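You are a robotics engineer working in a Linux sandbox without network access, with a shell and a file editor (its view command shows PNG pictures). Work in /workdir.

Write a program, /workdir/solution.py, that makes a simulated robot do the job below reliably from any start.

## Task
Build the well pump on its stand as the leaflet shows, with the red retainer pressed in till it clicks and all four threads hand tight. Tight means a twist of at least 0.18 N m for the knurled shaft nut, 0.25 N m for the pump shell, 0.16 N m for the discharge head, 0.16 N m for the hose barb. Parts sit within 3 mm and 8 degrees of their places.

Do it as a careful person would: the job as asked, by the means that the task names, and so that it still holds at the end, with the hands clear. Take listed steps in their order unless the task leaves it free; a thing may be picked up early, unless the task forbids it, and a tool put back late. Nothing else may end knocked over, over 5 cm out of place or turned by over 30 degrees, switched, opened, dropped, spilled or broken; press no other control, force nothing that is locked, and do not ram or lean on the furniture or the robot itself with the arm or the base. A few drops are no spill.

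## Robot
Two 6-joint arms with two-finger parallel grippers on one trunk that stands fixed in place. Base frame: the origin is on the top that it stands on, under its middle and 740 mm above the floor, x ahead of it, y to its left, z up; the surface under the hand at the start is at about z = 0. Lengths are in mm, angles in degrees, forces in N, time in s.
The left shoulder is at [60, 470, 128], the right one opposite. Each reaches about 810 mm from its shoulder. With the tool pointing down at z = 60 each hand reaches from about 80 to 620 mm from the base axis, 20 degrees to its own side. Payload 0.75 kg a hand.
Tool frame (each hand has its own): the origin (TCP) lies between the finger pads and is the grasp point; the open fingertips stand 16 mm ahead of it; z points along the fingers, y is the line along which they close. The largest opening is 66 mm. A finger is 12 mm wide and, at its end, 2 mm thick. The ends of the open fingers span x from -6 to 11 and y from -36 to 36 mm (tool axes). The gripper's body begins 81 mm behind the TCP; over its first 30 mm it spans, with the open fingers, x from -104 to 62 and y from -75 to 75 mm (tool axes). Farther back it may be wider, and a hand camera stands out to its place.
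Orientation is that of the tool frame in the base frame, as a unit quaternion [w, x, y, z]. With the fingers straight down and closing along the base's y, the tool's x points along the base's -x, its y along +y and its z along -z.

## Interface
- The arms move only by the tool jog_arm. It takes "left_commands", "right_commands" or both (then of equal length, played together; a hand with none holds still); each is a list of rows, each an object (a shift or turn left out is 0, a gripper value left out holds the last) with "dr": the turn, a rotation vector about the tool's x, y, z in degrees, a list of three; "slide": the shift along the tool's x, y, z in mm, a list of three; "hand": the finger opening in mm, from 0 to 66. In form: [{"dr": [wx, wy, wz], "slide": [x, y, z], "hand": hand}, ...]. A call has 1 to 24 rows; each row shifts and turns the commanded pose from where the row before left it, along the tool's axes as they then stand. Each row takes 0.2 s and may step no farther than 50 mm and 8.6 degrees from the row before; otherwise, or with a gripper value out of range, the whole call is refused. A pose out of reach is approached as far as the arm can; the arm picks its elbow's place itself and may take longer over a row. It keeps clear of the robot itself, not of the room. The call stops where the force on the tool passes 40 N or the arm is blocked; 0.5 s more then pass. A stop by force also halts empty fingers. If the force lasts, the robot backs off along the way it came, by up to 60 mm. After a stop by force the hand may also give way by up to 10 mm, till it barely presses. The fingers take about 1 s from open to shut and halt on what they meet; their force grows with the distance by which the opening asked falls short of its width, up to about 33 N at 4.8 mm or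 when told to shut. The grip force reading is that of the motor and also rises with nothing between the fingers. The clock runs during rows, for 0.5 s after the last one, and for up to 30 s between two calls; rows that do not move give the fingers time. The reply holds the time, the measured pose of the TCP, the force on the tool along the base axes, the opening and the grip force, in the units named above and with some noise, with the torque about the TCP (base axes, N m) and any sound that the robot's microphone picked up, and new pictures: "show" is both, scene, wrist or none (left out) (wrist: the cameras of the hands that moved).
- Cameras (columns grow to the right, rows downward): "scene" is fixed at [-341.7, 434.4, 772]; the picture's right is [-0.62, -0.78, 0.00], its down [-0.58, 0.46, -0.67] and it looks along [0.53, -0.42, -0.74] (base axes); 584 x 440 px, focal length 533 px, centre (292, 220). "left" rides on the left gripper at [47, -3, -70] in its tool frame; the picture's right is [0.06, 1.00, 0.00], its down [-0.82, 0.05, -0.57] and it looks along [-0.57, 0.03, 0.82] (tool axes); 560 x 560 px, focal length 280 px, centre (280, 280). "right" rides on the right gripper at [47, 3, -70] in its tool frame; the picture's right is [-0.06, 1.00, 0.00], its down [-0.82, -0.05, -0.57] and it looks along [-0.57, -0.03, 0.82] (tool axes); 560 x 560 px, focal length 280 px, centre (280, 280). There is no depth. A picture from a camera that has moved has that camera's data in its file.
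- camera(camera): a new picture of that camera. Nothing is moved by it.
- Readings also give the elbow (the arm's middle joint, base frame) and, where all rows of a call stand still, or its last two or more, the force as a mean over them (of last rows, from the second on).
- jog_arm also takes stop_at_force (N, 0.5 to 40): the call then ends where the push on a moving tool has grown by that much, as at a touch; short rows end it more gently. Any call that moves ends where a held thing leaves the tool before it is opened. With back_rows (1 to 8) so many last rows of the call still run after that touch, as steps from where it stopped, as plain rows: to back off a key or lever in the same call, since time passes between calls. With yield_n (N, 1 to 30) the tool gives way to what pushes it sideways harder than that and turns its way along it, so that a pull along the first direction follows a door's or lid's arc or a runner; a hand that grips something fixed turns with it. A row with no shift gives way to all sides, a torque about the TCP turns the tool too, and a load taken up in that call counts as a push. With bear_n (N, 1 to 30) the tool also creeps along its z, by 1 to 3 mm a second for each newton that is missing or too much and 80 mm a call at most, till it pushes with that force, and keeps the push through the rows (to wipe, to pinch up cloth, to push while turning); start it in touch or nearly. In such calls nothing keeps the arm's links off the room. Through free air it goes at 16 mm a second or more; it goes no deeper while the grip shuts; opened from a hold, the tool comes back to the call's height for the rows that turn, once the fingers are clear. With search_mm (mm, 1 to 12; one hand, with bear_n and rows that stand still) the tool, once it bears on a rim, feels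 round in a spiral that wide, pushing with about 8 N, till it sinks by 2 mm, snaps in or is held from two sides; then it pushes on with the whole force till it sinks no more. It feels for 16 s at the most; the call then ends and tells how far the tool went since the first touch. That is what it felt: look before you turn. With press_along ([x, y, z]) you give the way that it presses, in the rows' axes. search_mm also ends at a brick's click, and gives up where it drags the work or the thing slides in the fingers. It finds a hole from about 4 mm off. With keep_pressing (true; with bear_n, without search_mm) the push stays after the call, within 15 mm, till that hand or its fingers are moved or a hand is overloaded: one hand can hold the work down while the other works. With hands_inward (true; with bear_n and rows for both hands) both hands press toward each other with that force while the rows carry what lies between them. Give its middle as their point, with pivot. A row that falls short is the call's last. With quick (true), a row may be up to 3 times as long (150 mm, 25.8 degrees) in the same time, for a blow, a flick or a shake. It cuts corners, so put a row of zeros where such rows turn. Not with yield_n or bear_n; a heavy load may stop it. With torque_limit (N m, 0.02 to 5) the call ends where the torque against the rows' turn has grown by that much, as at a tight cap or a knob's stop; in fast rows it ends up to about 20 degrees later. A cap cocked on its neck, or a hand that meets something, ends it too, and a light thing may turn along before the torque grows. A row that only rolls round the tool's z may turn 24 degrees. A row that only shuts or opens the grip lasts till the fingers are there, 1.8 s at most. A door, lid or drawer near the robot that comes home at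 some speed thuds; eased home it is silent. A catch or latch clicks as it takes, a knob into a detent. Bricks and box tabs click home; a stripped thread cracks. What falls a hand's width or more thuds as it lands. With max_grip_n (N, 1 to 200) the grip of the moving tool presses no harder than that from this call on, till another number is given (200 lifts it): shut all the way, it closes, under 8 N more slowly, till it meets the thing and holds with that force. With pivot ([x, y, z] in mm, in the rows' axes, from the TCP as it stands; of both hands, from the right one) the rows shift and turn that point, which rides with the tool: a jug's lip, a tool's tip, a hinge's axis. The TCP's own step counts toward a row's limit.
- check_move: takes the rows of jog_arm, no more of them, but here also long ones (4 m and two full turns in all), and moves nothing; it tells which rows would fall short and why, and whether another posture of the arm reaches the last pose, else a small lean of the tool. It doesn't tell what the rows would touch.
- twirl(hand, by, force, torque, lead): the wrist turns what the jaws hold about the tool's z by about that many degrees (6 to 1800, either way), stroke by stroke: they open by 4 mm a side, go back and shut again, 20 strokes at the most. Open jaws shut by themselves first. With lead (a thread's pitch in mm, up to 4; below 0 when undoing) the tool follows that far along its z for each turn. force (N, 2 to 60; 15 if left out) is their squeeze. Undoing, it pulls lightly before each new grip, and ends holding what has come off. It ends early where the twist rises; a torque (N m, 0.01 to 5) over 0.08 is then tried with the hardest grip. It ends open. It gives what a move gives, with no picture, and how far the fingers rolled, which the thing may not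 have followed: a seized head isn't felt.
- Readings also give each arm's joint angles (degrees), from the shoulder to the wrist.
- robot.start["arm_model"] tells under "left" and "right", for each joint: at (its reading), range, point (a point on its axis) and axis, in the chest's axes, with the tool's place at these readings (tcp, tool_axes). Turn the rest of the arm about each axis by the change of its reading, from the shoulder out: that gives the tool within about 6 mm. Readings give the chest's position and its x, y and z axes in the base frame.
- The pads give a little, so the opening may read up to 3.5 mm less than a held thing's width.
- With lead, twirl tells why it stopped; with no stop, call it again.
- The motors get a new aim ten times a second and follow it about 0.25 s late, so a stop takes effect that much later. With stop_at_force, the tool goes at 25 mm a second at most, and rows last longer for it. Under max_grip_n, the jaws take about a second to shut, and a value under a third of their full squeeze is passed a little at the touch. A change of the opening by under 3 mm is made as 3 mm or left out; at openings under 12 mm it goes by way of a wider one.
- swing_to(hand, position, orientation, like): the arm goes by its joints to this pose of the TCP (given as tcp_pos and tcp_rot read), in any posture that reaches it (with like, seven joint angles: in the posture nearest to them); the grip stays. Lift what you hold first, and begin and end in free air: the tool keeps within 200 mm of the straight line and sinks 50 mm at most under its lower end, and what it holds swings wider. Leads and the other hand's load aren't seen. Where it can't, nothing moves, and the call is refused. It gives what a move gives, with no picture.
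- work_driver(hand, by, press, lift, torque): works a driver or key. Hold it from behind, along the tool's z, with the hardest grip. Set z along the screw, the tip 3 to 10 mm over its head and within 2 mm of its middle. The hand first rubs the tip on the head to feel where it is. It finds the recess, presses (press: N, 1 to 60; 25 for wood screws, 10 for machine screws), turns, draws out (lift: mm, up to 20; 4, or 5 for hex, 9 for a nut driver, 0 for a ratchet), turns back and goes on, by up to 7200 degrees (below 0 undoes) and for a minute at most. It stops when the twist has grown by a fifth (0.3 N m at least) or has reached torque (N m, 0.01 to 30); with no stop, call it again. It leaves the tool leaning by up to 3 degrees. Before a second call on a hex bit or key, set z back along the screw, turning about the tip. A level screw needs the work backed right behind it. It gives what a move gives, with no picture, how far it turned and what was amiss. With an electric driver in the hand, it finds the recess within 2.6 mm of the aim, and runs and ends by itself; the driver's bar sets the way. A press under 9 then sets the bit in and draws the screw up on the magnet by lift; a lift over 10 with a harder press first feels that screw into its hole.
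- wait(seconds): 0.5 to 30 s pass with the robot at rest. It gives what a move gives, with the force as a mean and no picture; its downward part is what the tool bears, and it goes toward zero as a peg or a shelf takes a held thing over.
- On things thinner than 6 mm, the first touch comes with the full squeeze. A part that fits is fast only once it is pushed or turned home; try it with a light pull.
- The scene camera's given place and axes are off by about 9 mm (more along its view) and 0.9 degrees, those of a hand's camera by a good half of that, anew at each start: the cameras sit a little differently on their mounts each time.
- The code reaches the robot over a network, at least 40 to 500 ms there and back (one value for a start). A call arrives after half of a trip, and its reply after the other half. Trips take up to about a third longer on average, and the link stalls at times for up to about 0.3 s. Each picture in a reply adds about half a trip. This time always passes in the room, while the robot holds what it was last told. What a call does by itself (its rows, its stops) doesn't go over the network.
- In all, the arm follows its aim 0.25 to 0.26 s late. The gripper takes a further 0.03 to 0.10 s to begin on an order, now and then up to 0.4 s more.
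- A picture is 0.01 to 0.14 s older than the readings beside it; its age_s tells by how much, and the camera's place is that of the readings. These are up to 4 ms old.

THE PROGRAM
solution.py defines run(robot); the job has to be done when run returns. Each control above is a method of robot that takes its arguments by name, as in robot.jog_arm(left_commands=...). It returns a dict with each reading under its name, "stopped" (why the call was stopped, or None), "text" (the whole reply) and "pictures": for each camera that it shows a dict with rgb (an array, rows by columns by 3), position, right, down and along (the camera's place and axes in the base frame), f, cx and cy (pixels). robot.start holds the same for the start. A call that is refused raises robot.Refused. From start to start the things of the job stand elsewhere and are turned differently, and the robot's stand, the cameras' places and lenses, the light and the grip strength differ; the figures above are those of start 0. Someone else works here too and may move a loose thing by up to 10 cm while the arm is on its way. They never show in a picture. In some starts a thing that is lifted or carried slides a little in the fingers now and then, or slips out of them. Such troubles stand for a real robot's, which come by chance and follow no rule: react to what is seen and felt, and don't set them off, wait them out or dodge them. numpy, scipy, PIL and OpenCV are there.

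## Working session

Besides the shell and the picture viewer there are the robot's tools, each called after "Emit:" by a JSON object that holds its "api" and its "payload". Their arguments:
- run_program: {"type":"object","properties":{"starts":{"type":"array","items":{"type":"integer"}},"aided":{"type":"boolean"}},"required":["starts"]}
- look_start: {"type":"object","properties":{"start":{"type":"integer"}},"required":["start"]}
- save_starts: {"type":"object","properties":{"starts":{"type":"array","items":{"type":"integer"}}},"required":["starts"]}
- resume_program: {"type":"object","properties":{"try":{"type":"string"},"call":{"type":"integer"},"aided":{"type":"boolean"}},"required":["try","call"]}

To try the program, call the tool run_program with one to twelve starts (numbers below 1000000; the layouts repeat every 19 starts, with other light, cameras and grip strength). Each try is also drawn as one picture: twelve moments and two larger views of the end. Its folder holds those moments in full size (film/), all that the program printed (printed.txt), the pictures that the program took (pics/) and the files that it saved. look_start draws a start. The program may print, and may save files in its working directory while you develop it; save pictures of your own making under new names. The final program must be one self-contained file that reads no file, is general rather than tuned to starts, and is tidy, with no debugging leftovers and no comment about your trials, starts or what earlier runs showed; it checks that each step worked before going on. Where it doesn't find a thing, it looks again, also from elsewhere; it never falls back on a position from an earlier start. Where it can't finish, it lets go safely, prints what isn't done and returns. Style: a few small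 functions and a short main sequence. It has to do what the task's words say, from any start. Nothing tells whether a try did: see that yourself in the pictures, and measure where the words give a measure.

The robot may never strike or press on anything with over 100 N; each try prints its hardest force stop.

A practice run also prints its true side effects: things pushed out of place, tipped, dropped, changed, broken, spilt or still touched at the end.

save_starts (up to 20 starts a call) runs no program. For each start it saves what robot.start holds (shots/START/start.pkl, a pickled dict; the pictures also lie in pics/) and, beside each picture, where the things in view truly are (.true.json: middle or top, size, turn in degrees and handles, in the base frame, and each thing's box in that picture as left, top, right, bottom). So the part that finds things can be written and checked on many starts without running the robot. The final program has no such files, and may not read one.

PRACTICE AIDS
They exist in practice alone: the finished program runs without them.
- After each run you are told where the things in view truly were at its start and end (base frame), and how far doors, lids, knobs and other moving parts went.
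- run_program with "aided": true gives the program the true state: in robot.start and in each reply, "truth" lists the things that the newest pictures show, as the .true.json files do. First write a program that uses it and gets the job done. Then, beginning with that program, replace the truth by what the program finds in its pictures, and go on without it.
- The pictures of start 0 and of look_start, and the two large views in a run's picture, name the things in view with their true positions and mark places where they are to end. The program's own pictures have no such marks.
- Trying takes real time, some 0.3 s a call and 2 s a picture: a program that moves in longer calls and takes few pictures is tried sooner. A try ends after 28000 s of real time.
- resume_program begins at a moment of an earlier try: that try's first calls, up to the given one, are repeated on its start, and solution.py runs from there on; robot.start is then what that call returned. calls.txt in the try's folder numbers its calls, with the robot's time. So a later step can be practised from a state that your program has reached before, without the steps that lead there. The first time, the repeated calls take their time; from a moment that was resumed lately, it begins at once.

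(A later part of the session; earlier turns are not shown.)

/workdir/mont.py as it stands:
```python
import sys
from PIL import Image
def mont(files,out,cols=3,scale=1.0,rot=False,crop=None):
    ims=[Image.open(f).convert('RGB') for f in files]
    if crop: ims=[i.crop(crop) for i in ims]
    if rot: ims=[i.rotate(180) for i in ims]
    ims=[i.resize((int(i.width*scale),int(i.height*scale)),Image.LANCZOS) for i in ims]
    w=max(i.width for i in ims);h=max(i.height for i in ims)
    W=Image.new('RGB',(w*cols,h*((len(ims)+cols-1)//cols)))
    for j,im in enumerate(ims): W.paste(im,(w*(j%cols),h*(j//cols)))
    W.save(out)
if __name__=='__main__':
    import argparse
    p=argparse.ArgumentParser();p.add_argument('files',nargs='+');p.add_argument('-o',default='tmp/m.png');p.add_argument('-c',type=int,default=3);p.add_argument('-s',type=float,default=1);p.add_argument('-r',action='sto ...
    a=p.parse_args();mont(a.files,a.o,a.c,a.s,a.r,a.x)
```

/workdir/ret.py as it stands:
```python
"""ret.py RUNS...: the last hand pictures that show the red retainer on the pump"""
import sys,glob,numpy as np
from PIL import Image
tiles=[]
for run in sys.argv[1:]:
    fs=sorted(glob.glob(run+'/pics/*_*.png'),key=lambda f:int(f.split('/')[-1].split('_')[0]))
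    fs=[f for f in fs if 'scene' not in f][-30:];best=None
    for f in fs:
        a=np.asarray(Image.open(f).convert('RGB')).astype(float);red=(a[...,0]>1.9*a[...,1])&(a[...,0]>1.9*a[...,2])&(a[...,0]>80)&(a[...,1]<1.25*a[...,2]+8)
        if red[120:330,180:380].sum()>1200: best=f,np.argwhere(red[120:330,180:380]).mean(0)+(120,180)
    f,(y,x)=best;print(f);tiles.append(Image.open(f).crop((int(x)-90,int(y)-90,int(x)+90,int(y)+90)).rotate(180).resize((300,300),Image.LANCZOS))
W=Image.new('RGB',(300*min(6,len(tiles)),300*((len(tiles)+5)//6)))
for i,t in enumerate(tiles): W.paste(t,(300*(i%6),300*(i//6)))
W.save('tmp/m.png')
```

View /workdir/tmp/m_end.png

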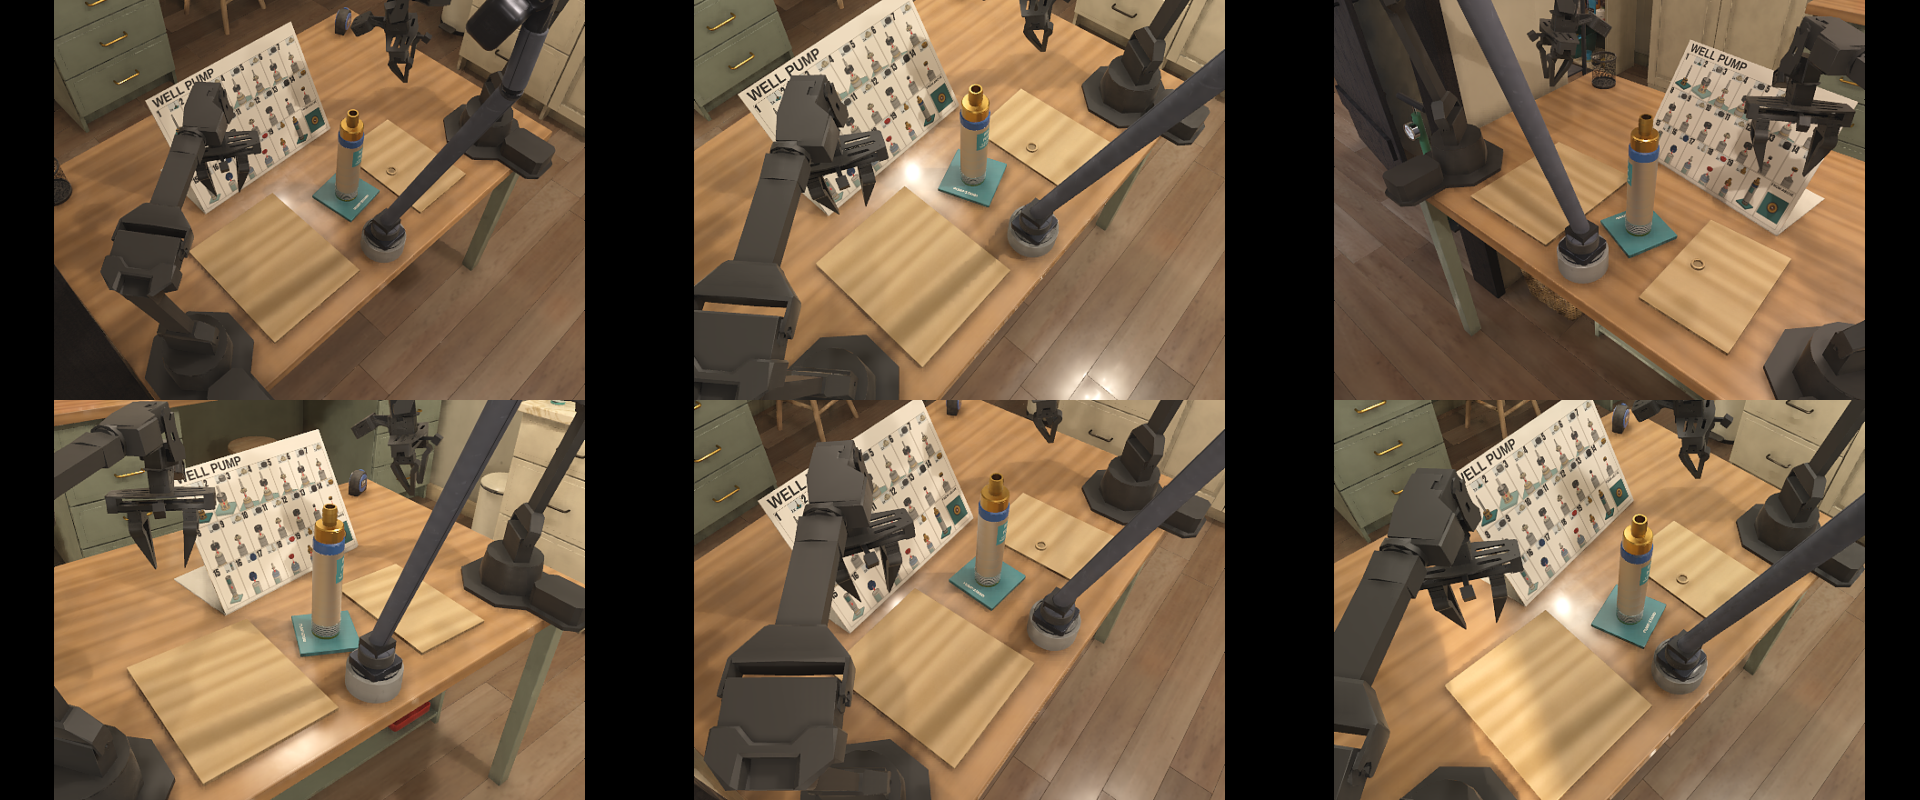

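View /workdir/tmp/m_ret.png

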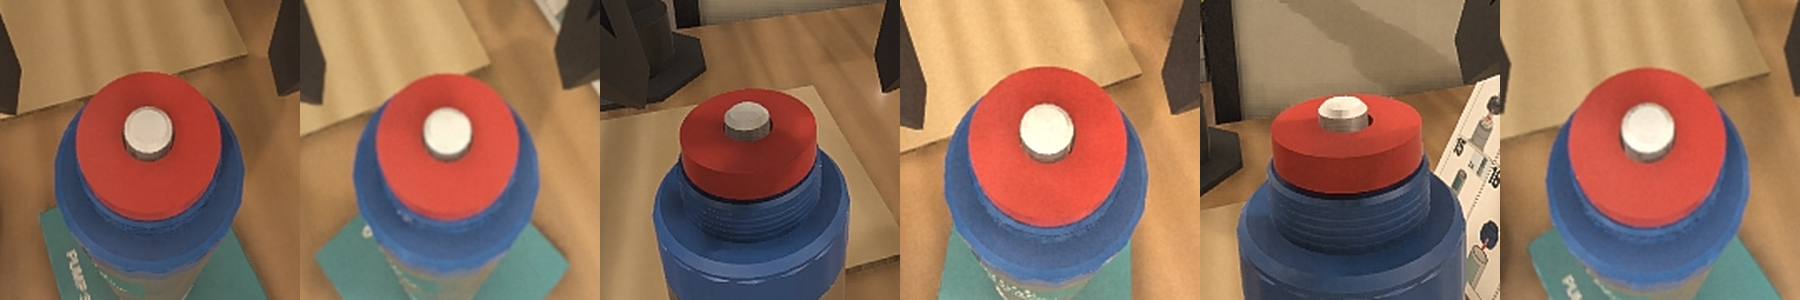

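Emit:
{"api": "run_program", "payload": {"starts": [107,114,118,120,104,113]}}

```text
start 107: the program ran to its end; ended at 1605 s after 885 calls; force stops 0; side effects: none; picture: runs/056_start107/film.png
truly, at the start (base frame, mm): pump stand middle [184.0, -22.0, 93.0], turned 97.0 degrees; impeller middle [97.0, 297.0, 18.0], turned -90.0 degrees; diffuser middle [297.0, 297.0, 17.0], turned 143.0 degrees; impeller middle [97.0, 215.0, 18.0], turned -90.0 degrees; diffuser middle [247.0, 215.0, 19.0], turned -90.0 degrees; impeller middle [117.0, 85.0, 17.0], turned -37.0 degrees; diffuser middle [264.0, 116.0, 19.0], turned 23.0 degrees; impeller middle [30.0, 312.0, 18.0], turned -57.0 degrees; diffuser middle [173.0, 297.0, 19.0], turned -90.0 degrees; impeller middle [23.0, 215.0, 18.0], turned -90.0 degrees; diffuser middle [173.0, 215.0, 19.0], turned -90.0 degrees; inlet screen middle [32.0, -200.0, 21.0], turned 20.0 degrees; bearing sleeve middle [196.0, 162.0, 14.0], turned 129.0 degrees; valve poppet middle [138.0, -344.0, 21.0], turned -56.0 degrees; knurled shaft nut middle [38.0, 123.0, 14.0], turned 64.0 degrees; pump shell middle [206.0, -283.0, 36.0], turned 140.0 degrees
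truly, at the end (base frame, mm): pump stand middle [187.0, -25.0, 93.0], turned 93.0 degrees; diffuser middle [187.0, -25.0, 128.0], turned 57.0 degrees; diffuser middle [187.0, -25.0, 108.0], turned 140.0 degrees; diffuser middle [187.0, -25.0, 68.0], turned -131.0 degrees; impeller middle [187.0, -25.0, 150.0], turned 92.0 degrees; diffuser middle [186.0, -25.0, 148.0], turned 118.0 degrees; diffuser middle [187.0, -25.0, 88.0], turned -179.0 degrees; inlet screen middle [187.0, -25.0, 31.0], turned 162.0 degrees; bearing sleeve middle [187.0, -25.0, 166.0], turned 100.0 degrees; knurled shaft nut middle [187.0, -25.0, 178.0], turned 13.0 degrees; pump shell middle [187.0, -25.0, 122.0], turned -166.0 degrees; discharge head middle [187.0, -25.0, 211.0], turned -132.0 degrees; hose barb middle [187.0, -25.0, 249.0], turned 166.0 degrees; stage board middle [135.0, 215.0, 4.0], turned -90.0 degrees; casing board middle [135.0, -225.0, 7.0], turned -90.0 degrees; well pump leaflet middle [429.0, -48.0, 133.0], turned -86.0 degrees
The shaft nut took a twist of 0.44 N m.
The pump shell took a twist of 0.81 N m.
Trying again: the discharge head slipped out of the fingers
The discharge head took a twist of 0.65 N m.
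The hose barb took a twist of 0.47 N m.
The pump is built.

start 114: the program ran to its end; ended at 1435 s after 780 calls; force stops 0; side effects: none; picture: runs/056_start114/film.png
truly, at the start (base frame, mm): pump stand middle [195.0, -36.0, 93.0], turned -82.0 degrees; impeller middle [95.0, 284.0, 18.0], turned 66.0 degrees; diffuser middle [243.0, 352.0, 17.0], turned 162.0 degrees; impeller middle [97.0, 215.0, 18.0], turned -90.0 degrees; diffuser middle [247.0, 215.0, 19.0], turned -90.0 degrees; impeller middle [114.0, 119.0, 18.0], turned 12.0 degrees; diffuser middle [247.0, 133.0, 19.0], turned -90.0 degrees; impeller middle [29.0, 321.0, 18.0], turned -173.0 degrees; diffuser middle [173.0, 297.0, 19.0], turned -90.0 degrees; impeller middle [23.0, 215.0, 18.0], turned -90.0 degrees; diffuser middle [173.0, 215.0, 19.0], turned -90.0 degrees; inlet screen middle [61.0, -181.0, 21.0], turned -61.0 degrees; bearing sleeve middle [173.0, 160.0, 14.0], turned 19.0 degrees; valve poppet middle [129.0, -181.0, 29.0], turned -89.0 degrees; knurled shaft nut middle [-12.0, 127.0, 14.0], turned 169.0 degrees; pump shell middle [220.0, -269.0, 86.0], turned -89.0 degrees
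truly, at the end (base frame, mm): pump stand middle [201.0, -42.0, 93.0], turned -89.0 degrees; diffuser middle [201.0, -42.0, 148.0], turned 173.0 degrees; diffuser middle [201.0, -42.0, 88.0], turned -37.0 degrees; diffuser middle [201.0, -42.0, 68.0], turned 116.0 degrees; impeller middle [201.0, -42.0, 150.0], turned -31.0 degrees; diffuser middle [201.0, -41.0, 128.0], turned 113.0 degrees; diffuser middle [201.0, -42.0, 108.0], turned 132.0 degrees; inlet screen middle [201.0, -41.0, 31.0], turned 91.0 degrees; bearing sleeve middle [201.0, -42.0, 166.0], turned -1.0 degrees; valve poppet middle [200.0, -42.0, 225.0], turned -139.0 degrees; knurled shaft nut middle [201.0, -42.0, 178.0], turned -112.0 degrees; pump shell middle [201.0, -42.0, 122.0], turned -73.0 degrees; discharge head middle [201.0, -42.0, 211.0], turned -89.0 degrees; hose barb middle [201.0, -42.0, 249.0], turned -84.0 degrees; stage board middle [135.0, 215.0, 4.0], turned -90.0 degrees; casing board middle [129.0, -227.0, 7.0], turned -89.0 degrees
Trying again: the shaft nut slipped out of the fingers
The shaft nut took a twist of 0.43 N m.
The pump shell took a twist of 0.58 N m.
The discharge head took a twist of 0.38 N m.
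The hose barb took a twist of 0.37 N m.
The pump is built.

start 118: the program ran to its end; ended at 1521 s after 900 calls; force stops 0; side effects: none; picture: runs/056_start118/film.png
truly, at the start (base frame, mm): pump stand middle [210.0, -36.0, 93.0], turned 19.0 degrees; impeller middle [97.0, 297.0, 18.0], turned -90.0 degrees; diffuser middle [267.0, 358.0, 16.0], turned -178.0 degrees; impeller middle [97.0, 215.0, 18.0], turned -90.0 degrees; diffuser middle [247.0, 215.0, 19.0], turned -90.0 degrees; impeller middle [57.0, 145.0, 18.0], turned -14.0 degrees; diffuser middle [247.0, 133.0, 19.0], turned -90.0 degrees; impeller middle [23.0, 297.0, 18.0], turned -90.0 degrees; diffuser middle [164.0, 323.0, 19.0], turned -135.0 degrees; impeller middle [23.0, 215.0, 18.0], turned -90.0 degrees; diffuser middle [173.0, 215.0, 19.0], turned -90.0 degrees; inlet screen middle [2.0, -173.0, 21.0], turned 156.0 degrees; bearing sleeve middle [169.0, 167.0, 14.0], turned 9.0 degrees; valve poppet middle [160.0, -334.0, 21.0], turned 115.0 degrees; knurled shaft nut middle [-1.0, 81.0, 11.0], turned 165.0 degrees; pump shell middle [225.0, -270.0, 86.0], turned -90.0 degrees
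truly, at the end (base frame, mm): pump stand middle [211.0, -37.0, 93.0], turned 18.0 degrees; impeller middle [211.0, -37.0, 150.0], turned 139.0 degrees; diffuser middle [211.0, -37.0, 108.0], turned 19.0 degrees; diffuser middle [211.0, -37.0, 148.0], turned 83.0 degrees; diffuser middle [211.0, -37.0, 128.0], turned 124.0 degrees; inlet screen middle [211.0, -37.0, 31.0], turned 125.0 degrees; bearing sleeve middle [211.0, -37.0, 166.0], turned -4.0 degrees; valve poppet middle [211.0, -37.0, 225.0], turned 134.0 degrees; knurled shaft nut middle [211.0, -37.0, 178.0], turned 86.0 degrees; pump shell middle [211.0, -37.0, 122.0], turned -79.0 degrees; discharge head middle [211.0, -37.0, 211.0], turned -107.0 degrees; hose barb middle [211.0, -37.0, 249.0], turned 137.0 degrees; casing board middle [135.0, -225.0, 7.0], turned -90.0 degrees; stage board middle [135.0, 215.0, 4.0], turned -90.0 degrees; well pump leaflet middle [429.0, -101.0, 133.0], turned -84.0 degrees
Trying again: the shaft nut cannot be gripped as it has to be
The shaft nut took a twist of 0.45 N m.
The pump shell took a twist of 0.65 N m.
The discharge head took a twist of 0.44 N m.
The hose barb took a twist of 0.61 N m.
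The pump is built.

start 120: the program ran to its end; ended at 1759 s after 880 calls; force stops 1, the hardest at 40 N; side effects: none; picture: runs/056_start120/film.png
truly, at the start (base frame, mm): pump stand middle [200.0, -13.0, 93.0], turned -83.0 degrees; impeller middle [97.0, 297.0, 18.0], turned -90.0 degrees; diffuser middle [232.0, 326.0, 19.0], turned 70.0 degrees; impeller middle [97.0, 215.0, 18.0], turned -90.0 degrees; diffuser middle [247.0, 215.0, 19.0], turned -90.0 degrees; impeller middle [85.0, 126.0, 18.0], turned -179.0 degrees; diffuser middle [247.0, 133.0, 19.0], turned -90.0 degrees; impeller middle [37.0, 326.0, 18.0], turned 162.0 degrees; diffuser middle [155.0, 298.0, 19.0], turned -90.0 degrees; impeller middle [23.0, 215.0, 18.0], turned -90.0 degrees; diffuser middle [173.0, 215.0, 19.0], turned -90.0 degrees; inlet screen middle [1.0, -155.0, 19.0], turned -160.0 degrees; bearing sleeve middle [187.0, 144.0, 14.0], turned -20.0 degrees; valve poppet middle [135.0, -180.0, 29.0], turned -90.0 degrees; knurled shaft nut middle [23.0, 133.0, 14.0], turned -90.0 degrees; pump shell middle [201.0, -329.0, 34.0], turned -166.0 degrees
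truly, at the end (base frame, mm): pump stand middle [200.0, -13.0, 93.0], turned -89.0 degrees; diffuser middle [200.0, -13.0, 128.0], turned 171.0 degrees; diffuser middle [200.0, -13.0, 88.0], turned -9.0 degrees; diffuser middle [200.0, -13.0, 68.0], turned 104.0 degrees; diffuser middle [200.0, -13.0, 148.0], turned 130.0 degrees; diffuser middle [200.0, -13.0, 108.0], turned 131.0 degrees; inlet screen middle [199.0, -13.0, 31.0], turned -178.0 degrees; knurled shaft nut middle [200.0, -13.0, 178.0], turned -139.0 degrees; pump shell middle [200.0, -13.0, 122.0], turned 143.0 degrees; discharge head middle [200.0, -13.0, 211.0], turned -80.0 degrees; hose barb middle [200.0, -13.0, 249.0], turned -80.0 degrees; casing board middle [135.0, -225.0, 7.0], turned -90.0 degrees; stage board middle [135.0, 215.0, 4.0], turned -90.0 degrees; well pump leaflet middle [450.0, -51.0, 133.0], turned -95.0 degrees
The shaft nut took a twist of 0.49 N m.
The pump shell took a twist of 0.63 N m.
The discharge head took a twist of 0.35 N m.
The hose barb took a twist of 0.77 N m.
The pump is built.

start 104: the program ran to its end; ended at 1389 s after 751 calls; force stops 0; side effects: none; picture: runs/056_start104/film.png
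truly, at the start (base frame, mm): pump stand middle [176.0, -2.0, 93.0], turned -93.0 degrees; impeller middle [97.0, 297.0, 18.0], turned -90.0 degrees; diffuser middle [291.0, 316.0, 18.0], turned 146.0 degrees; impeller middle [97.0, 215.0, 18.0], turned -90.0 degrees; diffuser middle [247.0, 215.0, 19.0], turned -90.0 degrees; impeller middle [97.0, 133.0, 18.0], turned -90.0 degrees; diffuser middle [235.0, 132.0, 19.0], turned 139.0 degrees; impeller middle [23.0, 297.0, 18.0], turned -90.0 degrees; diffuser middle [173.0, 297.0, 19.0], turned -90.0 degrees; impeller middle [23.0, 215.0, 18.0], turned -90.0 degrees; diffuser middle [173.0, 215.0, 19.0], turned -90.0 degrees; inlet screen middle [75.0, -151.0, 21.0], turned -106.0 degrees; bearing sleeve middle [173.0, 133.0, 14.0], turned -90.0 degrees; valve poppet middle [216.0, -348.0, 21.0], turned 51.0 degrees; knurled shaft nut middle [-12.0, 148.0, 14.0], turned -6.0 degrees; pump shell middle [225.0, -270.0, 86.0], turned -90.0 degrees
truly, at the end (base frame, mm): pump stand middle [175.0, -1.0, 93.0], turned -95.0 degrees; diffuser middle [176.0, 0.0, 128.0], turned 64.0 degrees; diffuser middle [176.0, -1.0, 108.0], turned 146.0 degrees; diffuser middle [176.0, -1.0, 68.0], turned -25.0 degrees; diffuser middle [175.0, 0.0, 148.0], turned 117.0 degrees; diffuser middle [176.0, -1.0, 88.0], turned 166.0 degrees; inlet screen middle [176.0, -1.0, 31.0], turned 19.0 degrees; knurled shaft nut middle [175.0, -1.0, 178.0], turned -142.0 degrees; pump shell middle [175.0, -1.0, 122.0], turned -73.0 degrees; discharge head middle [175.0, -1.0, 211.0], turned -128.0 degrees; hose barb middle [175.0, -1.0, 249.0], turned 71.0 degrees; casing board middle [135.0, -225.0, 7.0], turned -90.0 degrees; stage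 board middle [135.0, 215.0, 4.0], turned -90.0 degrees; well pump leaflet middle [436.0, -56.0, 133.0], turned -90.0 degrees
Trying again: the diffuser is not where it was
The shaft nut took a twist of 0.44 N m.
The pump shell took a twist of 0.85 N m.
The discharge head took a twist of 0.46 N m.
The hose barb took a twist of 0.41 N m.
The pump is built.

start 113: the program ran to its end; ended at 1792 s after 1536 calls; force stops 1, the hardest at 44 N; side effects: none; picture: runs/056_start113/film.png
truly, at the start (base frame, mm): pump stand middle [138.0, -25.0, 93.0], turned 65.0 degrees; impeller middle [47.0, 297.0, 18.0], turned -90.0 degrees; diffuser middle [224.0, 293.0, 19.0], turned -164.0 degrees; impeller middle [47.0, 215.0, 18.0], turned -90.0 degrees; diffuser middle [197.0, 215.0, 19.0], turned -90.0 degrees; impeller middle [65.0, 97.0, 18.0], turned 106.0 degrees; diffuser middle [197.0, 133.0, 19.0], turned -90.0 degrees; impeller middle [-27.0, 297.0, 18.0], turned -90.0 degrees; diffuser middle [124.0, 326.0, 19.0], turned -127.0 degrees; impeller middle [-27.0, 215.0, 18.0], turned -90.0 degrees; diffuser middle [123.0, 215.0, 19.0], turned -90.0 degrees; inlet screen middle [-5.0, -180.0, 21.0], turned -90.0 degrees; bearing sleeve middle [87.0, 152.0, 14.0], turned 105.0 degrees; valve poppet middle [85.0, -180.0, 29.0], turned -90.0 degrees; knurled shaft nut middle [-27.0, 133.0, 14.0], turned -90.0 degrees; pump shell middle [166.0, -279.0, 36.0], turned 136.0 degrees
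truly, at the end (base frame, mm): pump stand middle [138.0, -25.0, 93.0], turned 65.0 degrees; diffuser middle [138.0, -26.0, 128.0], turned 176.0 degrees; diffuser middle [138.0, -25.0, 108.0], turned 127.0 degrees; diffuser middle [139.0, -25.0, 68.0], turned 102.0 degrees; diffuser middle [138.0, -26.0, 148.0], turned 91.0 degrees; diffuser middle [139.0, -25.0, 88.0], turned 176.0 degrees; inlet screen middle [138.0, -26.0, 31.0], turned 60.0 degrees; bearing sleeve middle [139.0, -25.0, 166.0], turned 111.0 degrees; knurled shaft nut middle [138.0, -25.0, 178.0], turned 53.0 degrees; pump shell middle [138.0, -25.0, 122.0], turned 9.0 degrees; discharge head middle [138.0, -25.0, 211.0], turned -143.0 degrees; hose barb middle [138.0, -25.0, 249.0], turned -76.0 degrees; casing board middle [85.0, -225.0, 7.0], turned -90.0 degrees; stage board middle [84.0, 216.0, 4.0], turned -90.0 degrees; well pump leaflet middle [388.0, -96.0, 133.0], turned -92.0 degrees
Trying again: the impeller slipped out of the fingers
Trying again: the impeller has not stayed where it was put
The shaft nut took a twist of 0.41 N m.
Trying again: the pump shell slipped out of the fingers
The pump shell took a twist of 0.62 N m.
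The discharge head took a twist of 0.59 N m.
The hose barb took a twist of 0.62 N m.
The pump is built.
```

```bash
cd /workdir && ./py mont.py -c 3 runs/056_start{107,114,118,120,104,113}/film/11_*.png && cp tmp/m.png tmp/m_end.png && ./py ret.py runs/056_start107 runs/056_start114 runs/056_start118 runs/056_start120 runs/056_start104 runs/056_start113 && cp tmp/m.png tmp/m_ret.png; ls runs/056_start113; head -5 runs/056_start113/calls.txt | cut -c1-300; for r in runs/055_* runs/056_*; do echo $r $(grep -ci snap $r/calls.txt) $(grep -ci pop $r/calls.txt) $(grep -ci thud $r/calls.txt) $(grep -ci crack $r/calls.txt); done
```

```text
runs/056_start107/pics/876_right.png
runs/056_start114/pics/771_right.png
runs/056_start118/pics/872_right.png
runs/056_start120/pics/857_right.png
runs/056_start104/pics/734_right.png
runs/056_start113/pics/1519_right.png
calls.txt
film
film.png
pics
printed.txt
solution.py
1 3.2 s jog_arm
2 5.7 s jog_arm
3 7.7 s jog_arm
4 9.7 s jog_arm
5 12.5 s jog_arm
runs/055_start112 0 0 0 0
runs/055_start115 0 0 0 0
runs/055_start116 0 0 0 0
runs/055_start119 0 0 0 0
runs/055_start121 0 0 0 0
runs/055_start122 0 0 0 0
runs/056_start104 0 0 0 0
runs/056_start107 0 0 0 0
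runs/056_start113 0 0 0 0
runs/056_start114 0 0 0 0
runs/056_start118 0 0 0 0
runs/056_start120 0 0 0 0
```

View /workdir/tmp/m_end.png

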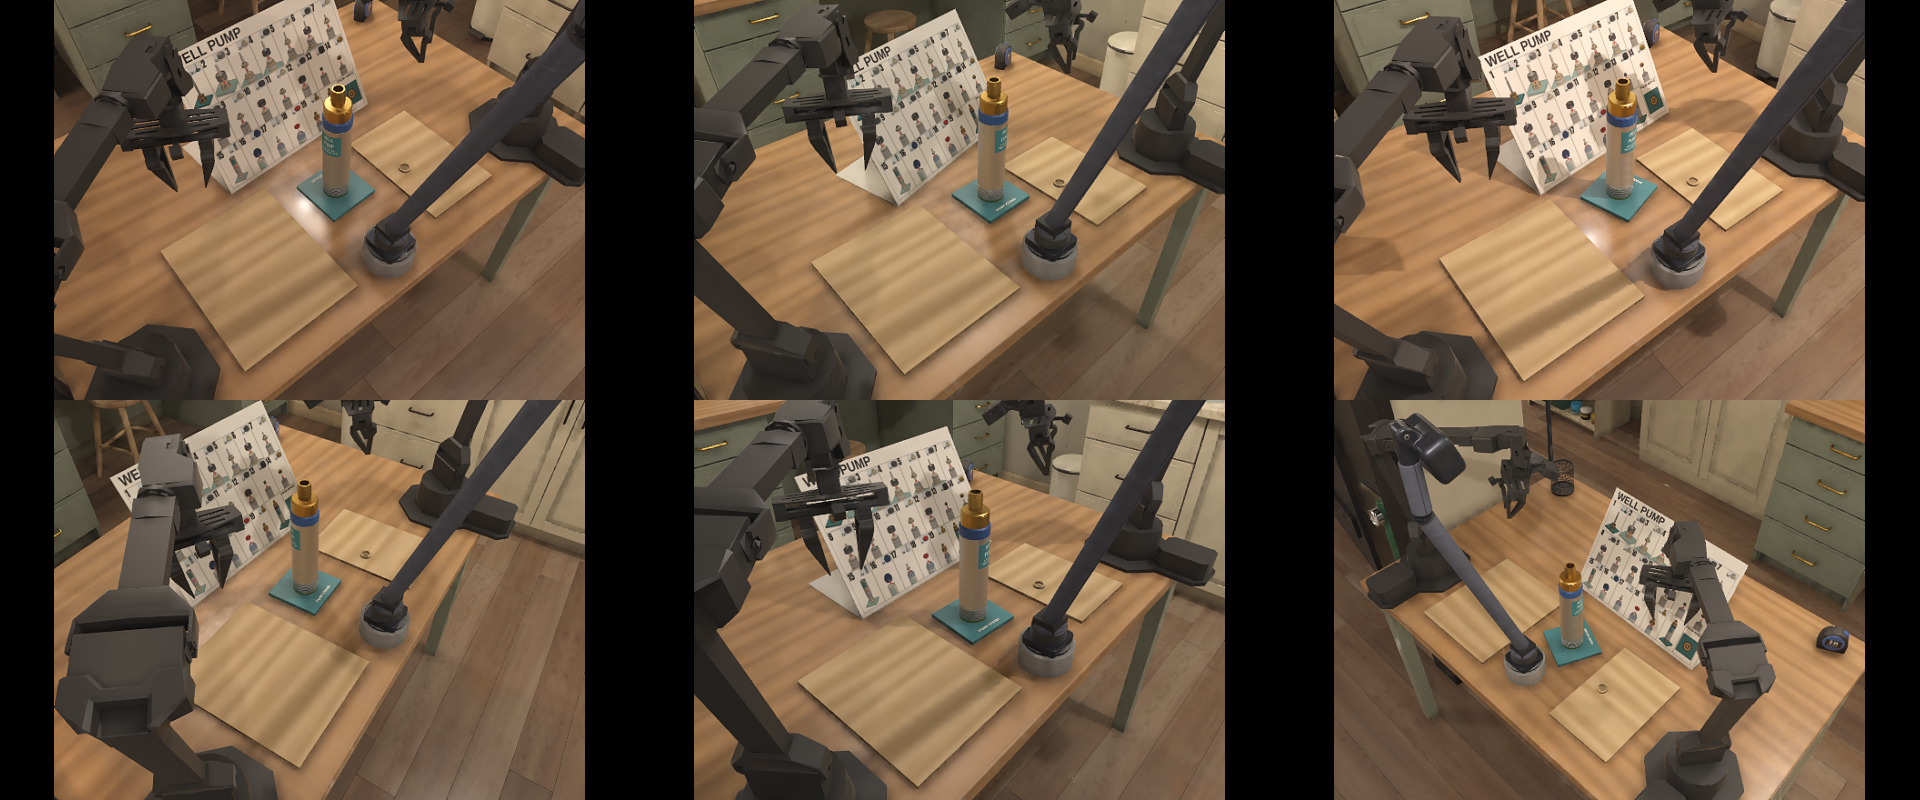

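View /workdir/tmp/m_ret.png

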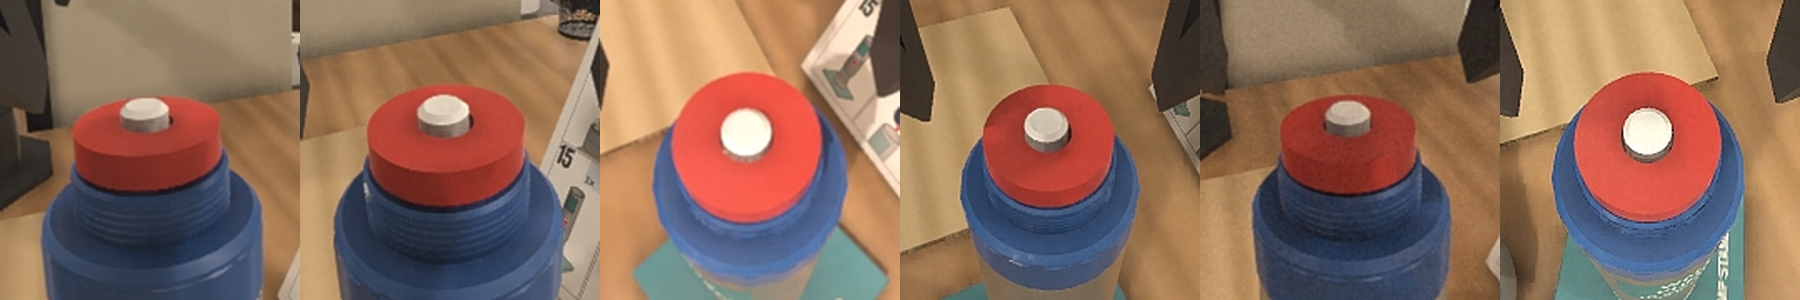

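```bash
cd /workdir && cmp solution.py runs/056_start113/solution.py && cmp solution.py runs/055_start112/solution.py && echo same; grep -nE "open\(|truth|pickle|imwrite|imread|np\.save|np\.load|dbg|TODO|start [0-9]|earlier run|trial" solution.py; grep -nE "^(import|from) " solution.py; grep -n "snap\|\"pop\"\|'pop'" solution.py; sed -n '/^def click_in/,/^def /p' solution.py; sed -n '/^def run/,$p' solution.py; cat runs/055_*/printed.txt runs/056_*/printed.txt | grep Trying | sort | uniq -c; grep -lc "slipped" runs/055_*/printed.txt runs/056_*/printed.txt
```

```text
same
7:from collections import Counter
8:from contextlib import suppress
9:from functools import cache
11:import cv2
12:import numpy as np
13:from scipy.spatial.transform import Rotation
303:        return max(self.heard.rfind('snap'), self.heard.rfind('click')) > self.heard.rfind('pop')
def click_in(bench, step):
    """Presses the retainer home with the fingertips, one on either side of the poppet's stem."""
    if bench.busy.clicked:
        return
    arm, held = bench.nearer_arm(), inverse(grip_at(step.kind.shape.height + 4.5, 0, 0))
    axis = on_pump(arm, 0, fitting(bench, arm, step, held)[1])
    above = shift(15 * Z) @ axis @ shift(Z * step.rest) @ inverse(held)
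    bench.travel(arm, above, hand=22)
    arm.trim(above, PADS, (1.5, 1.5, 5))
    arm.load = Part(step.kind, held)
    press(arm, axis, step.seat - 9, tight=step.rest + 3)
    arm.load = None
    arm.go(shift(20 * Z) @ above, step=10)
    arm.grip(opening_for(step.kind))
    if not arm.clicked:
        raise Trouble('the retainer has not clicked')


def round_part(arm, step, height, roll=0.0, centre=0.0):
def run(robot):
    bench = Bench(robot)
    try:
        take_stock(bench)
        for step in LEAFLET:
            install(bench, step)
        bench.park()
        print('The pump is built.')
    except Exception as trouble:    # whatever has ended the job, the hand has to let go
        give_up(bench, trouble)
      2 Trying again: the diffuser is not where it was
      1 Trying again: the discharge head slipped out of the fingers
      1 Trying again: the hose barb slipped out of the fingers
      1 Trying again: the impeller has not stayed where it was put
      1 Trying again: the impeller has turned in the fingers
      2 Trying again: the impeller is not home
      2 Trying again: the impeller slipped out of the fingers
      2 Trying again: the pump shell does not go on
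      1 Trying again: the pump shell slipped out of the fingers
      1 Trying again: the shaft nut cannot be gripped as it has to be
      1 Trying again: the shaft nut is not where it was
      1 Trying again: the shaft nut slipped out of the fingers
      1 Trying again: the valve poppet has turned in the fingers
runs/055_start112/printed.txt
runs/055_start121/printed.txt
runs/056_start107/printed.txt
runs/056_start113/printed.txt
runs/056_start114/printed.txt
```

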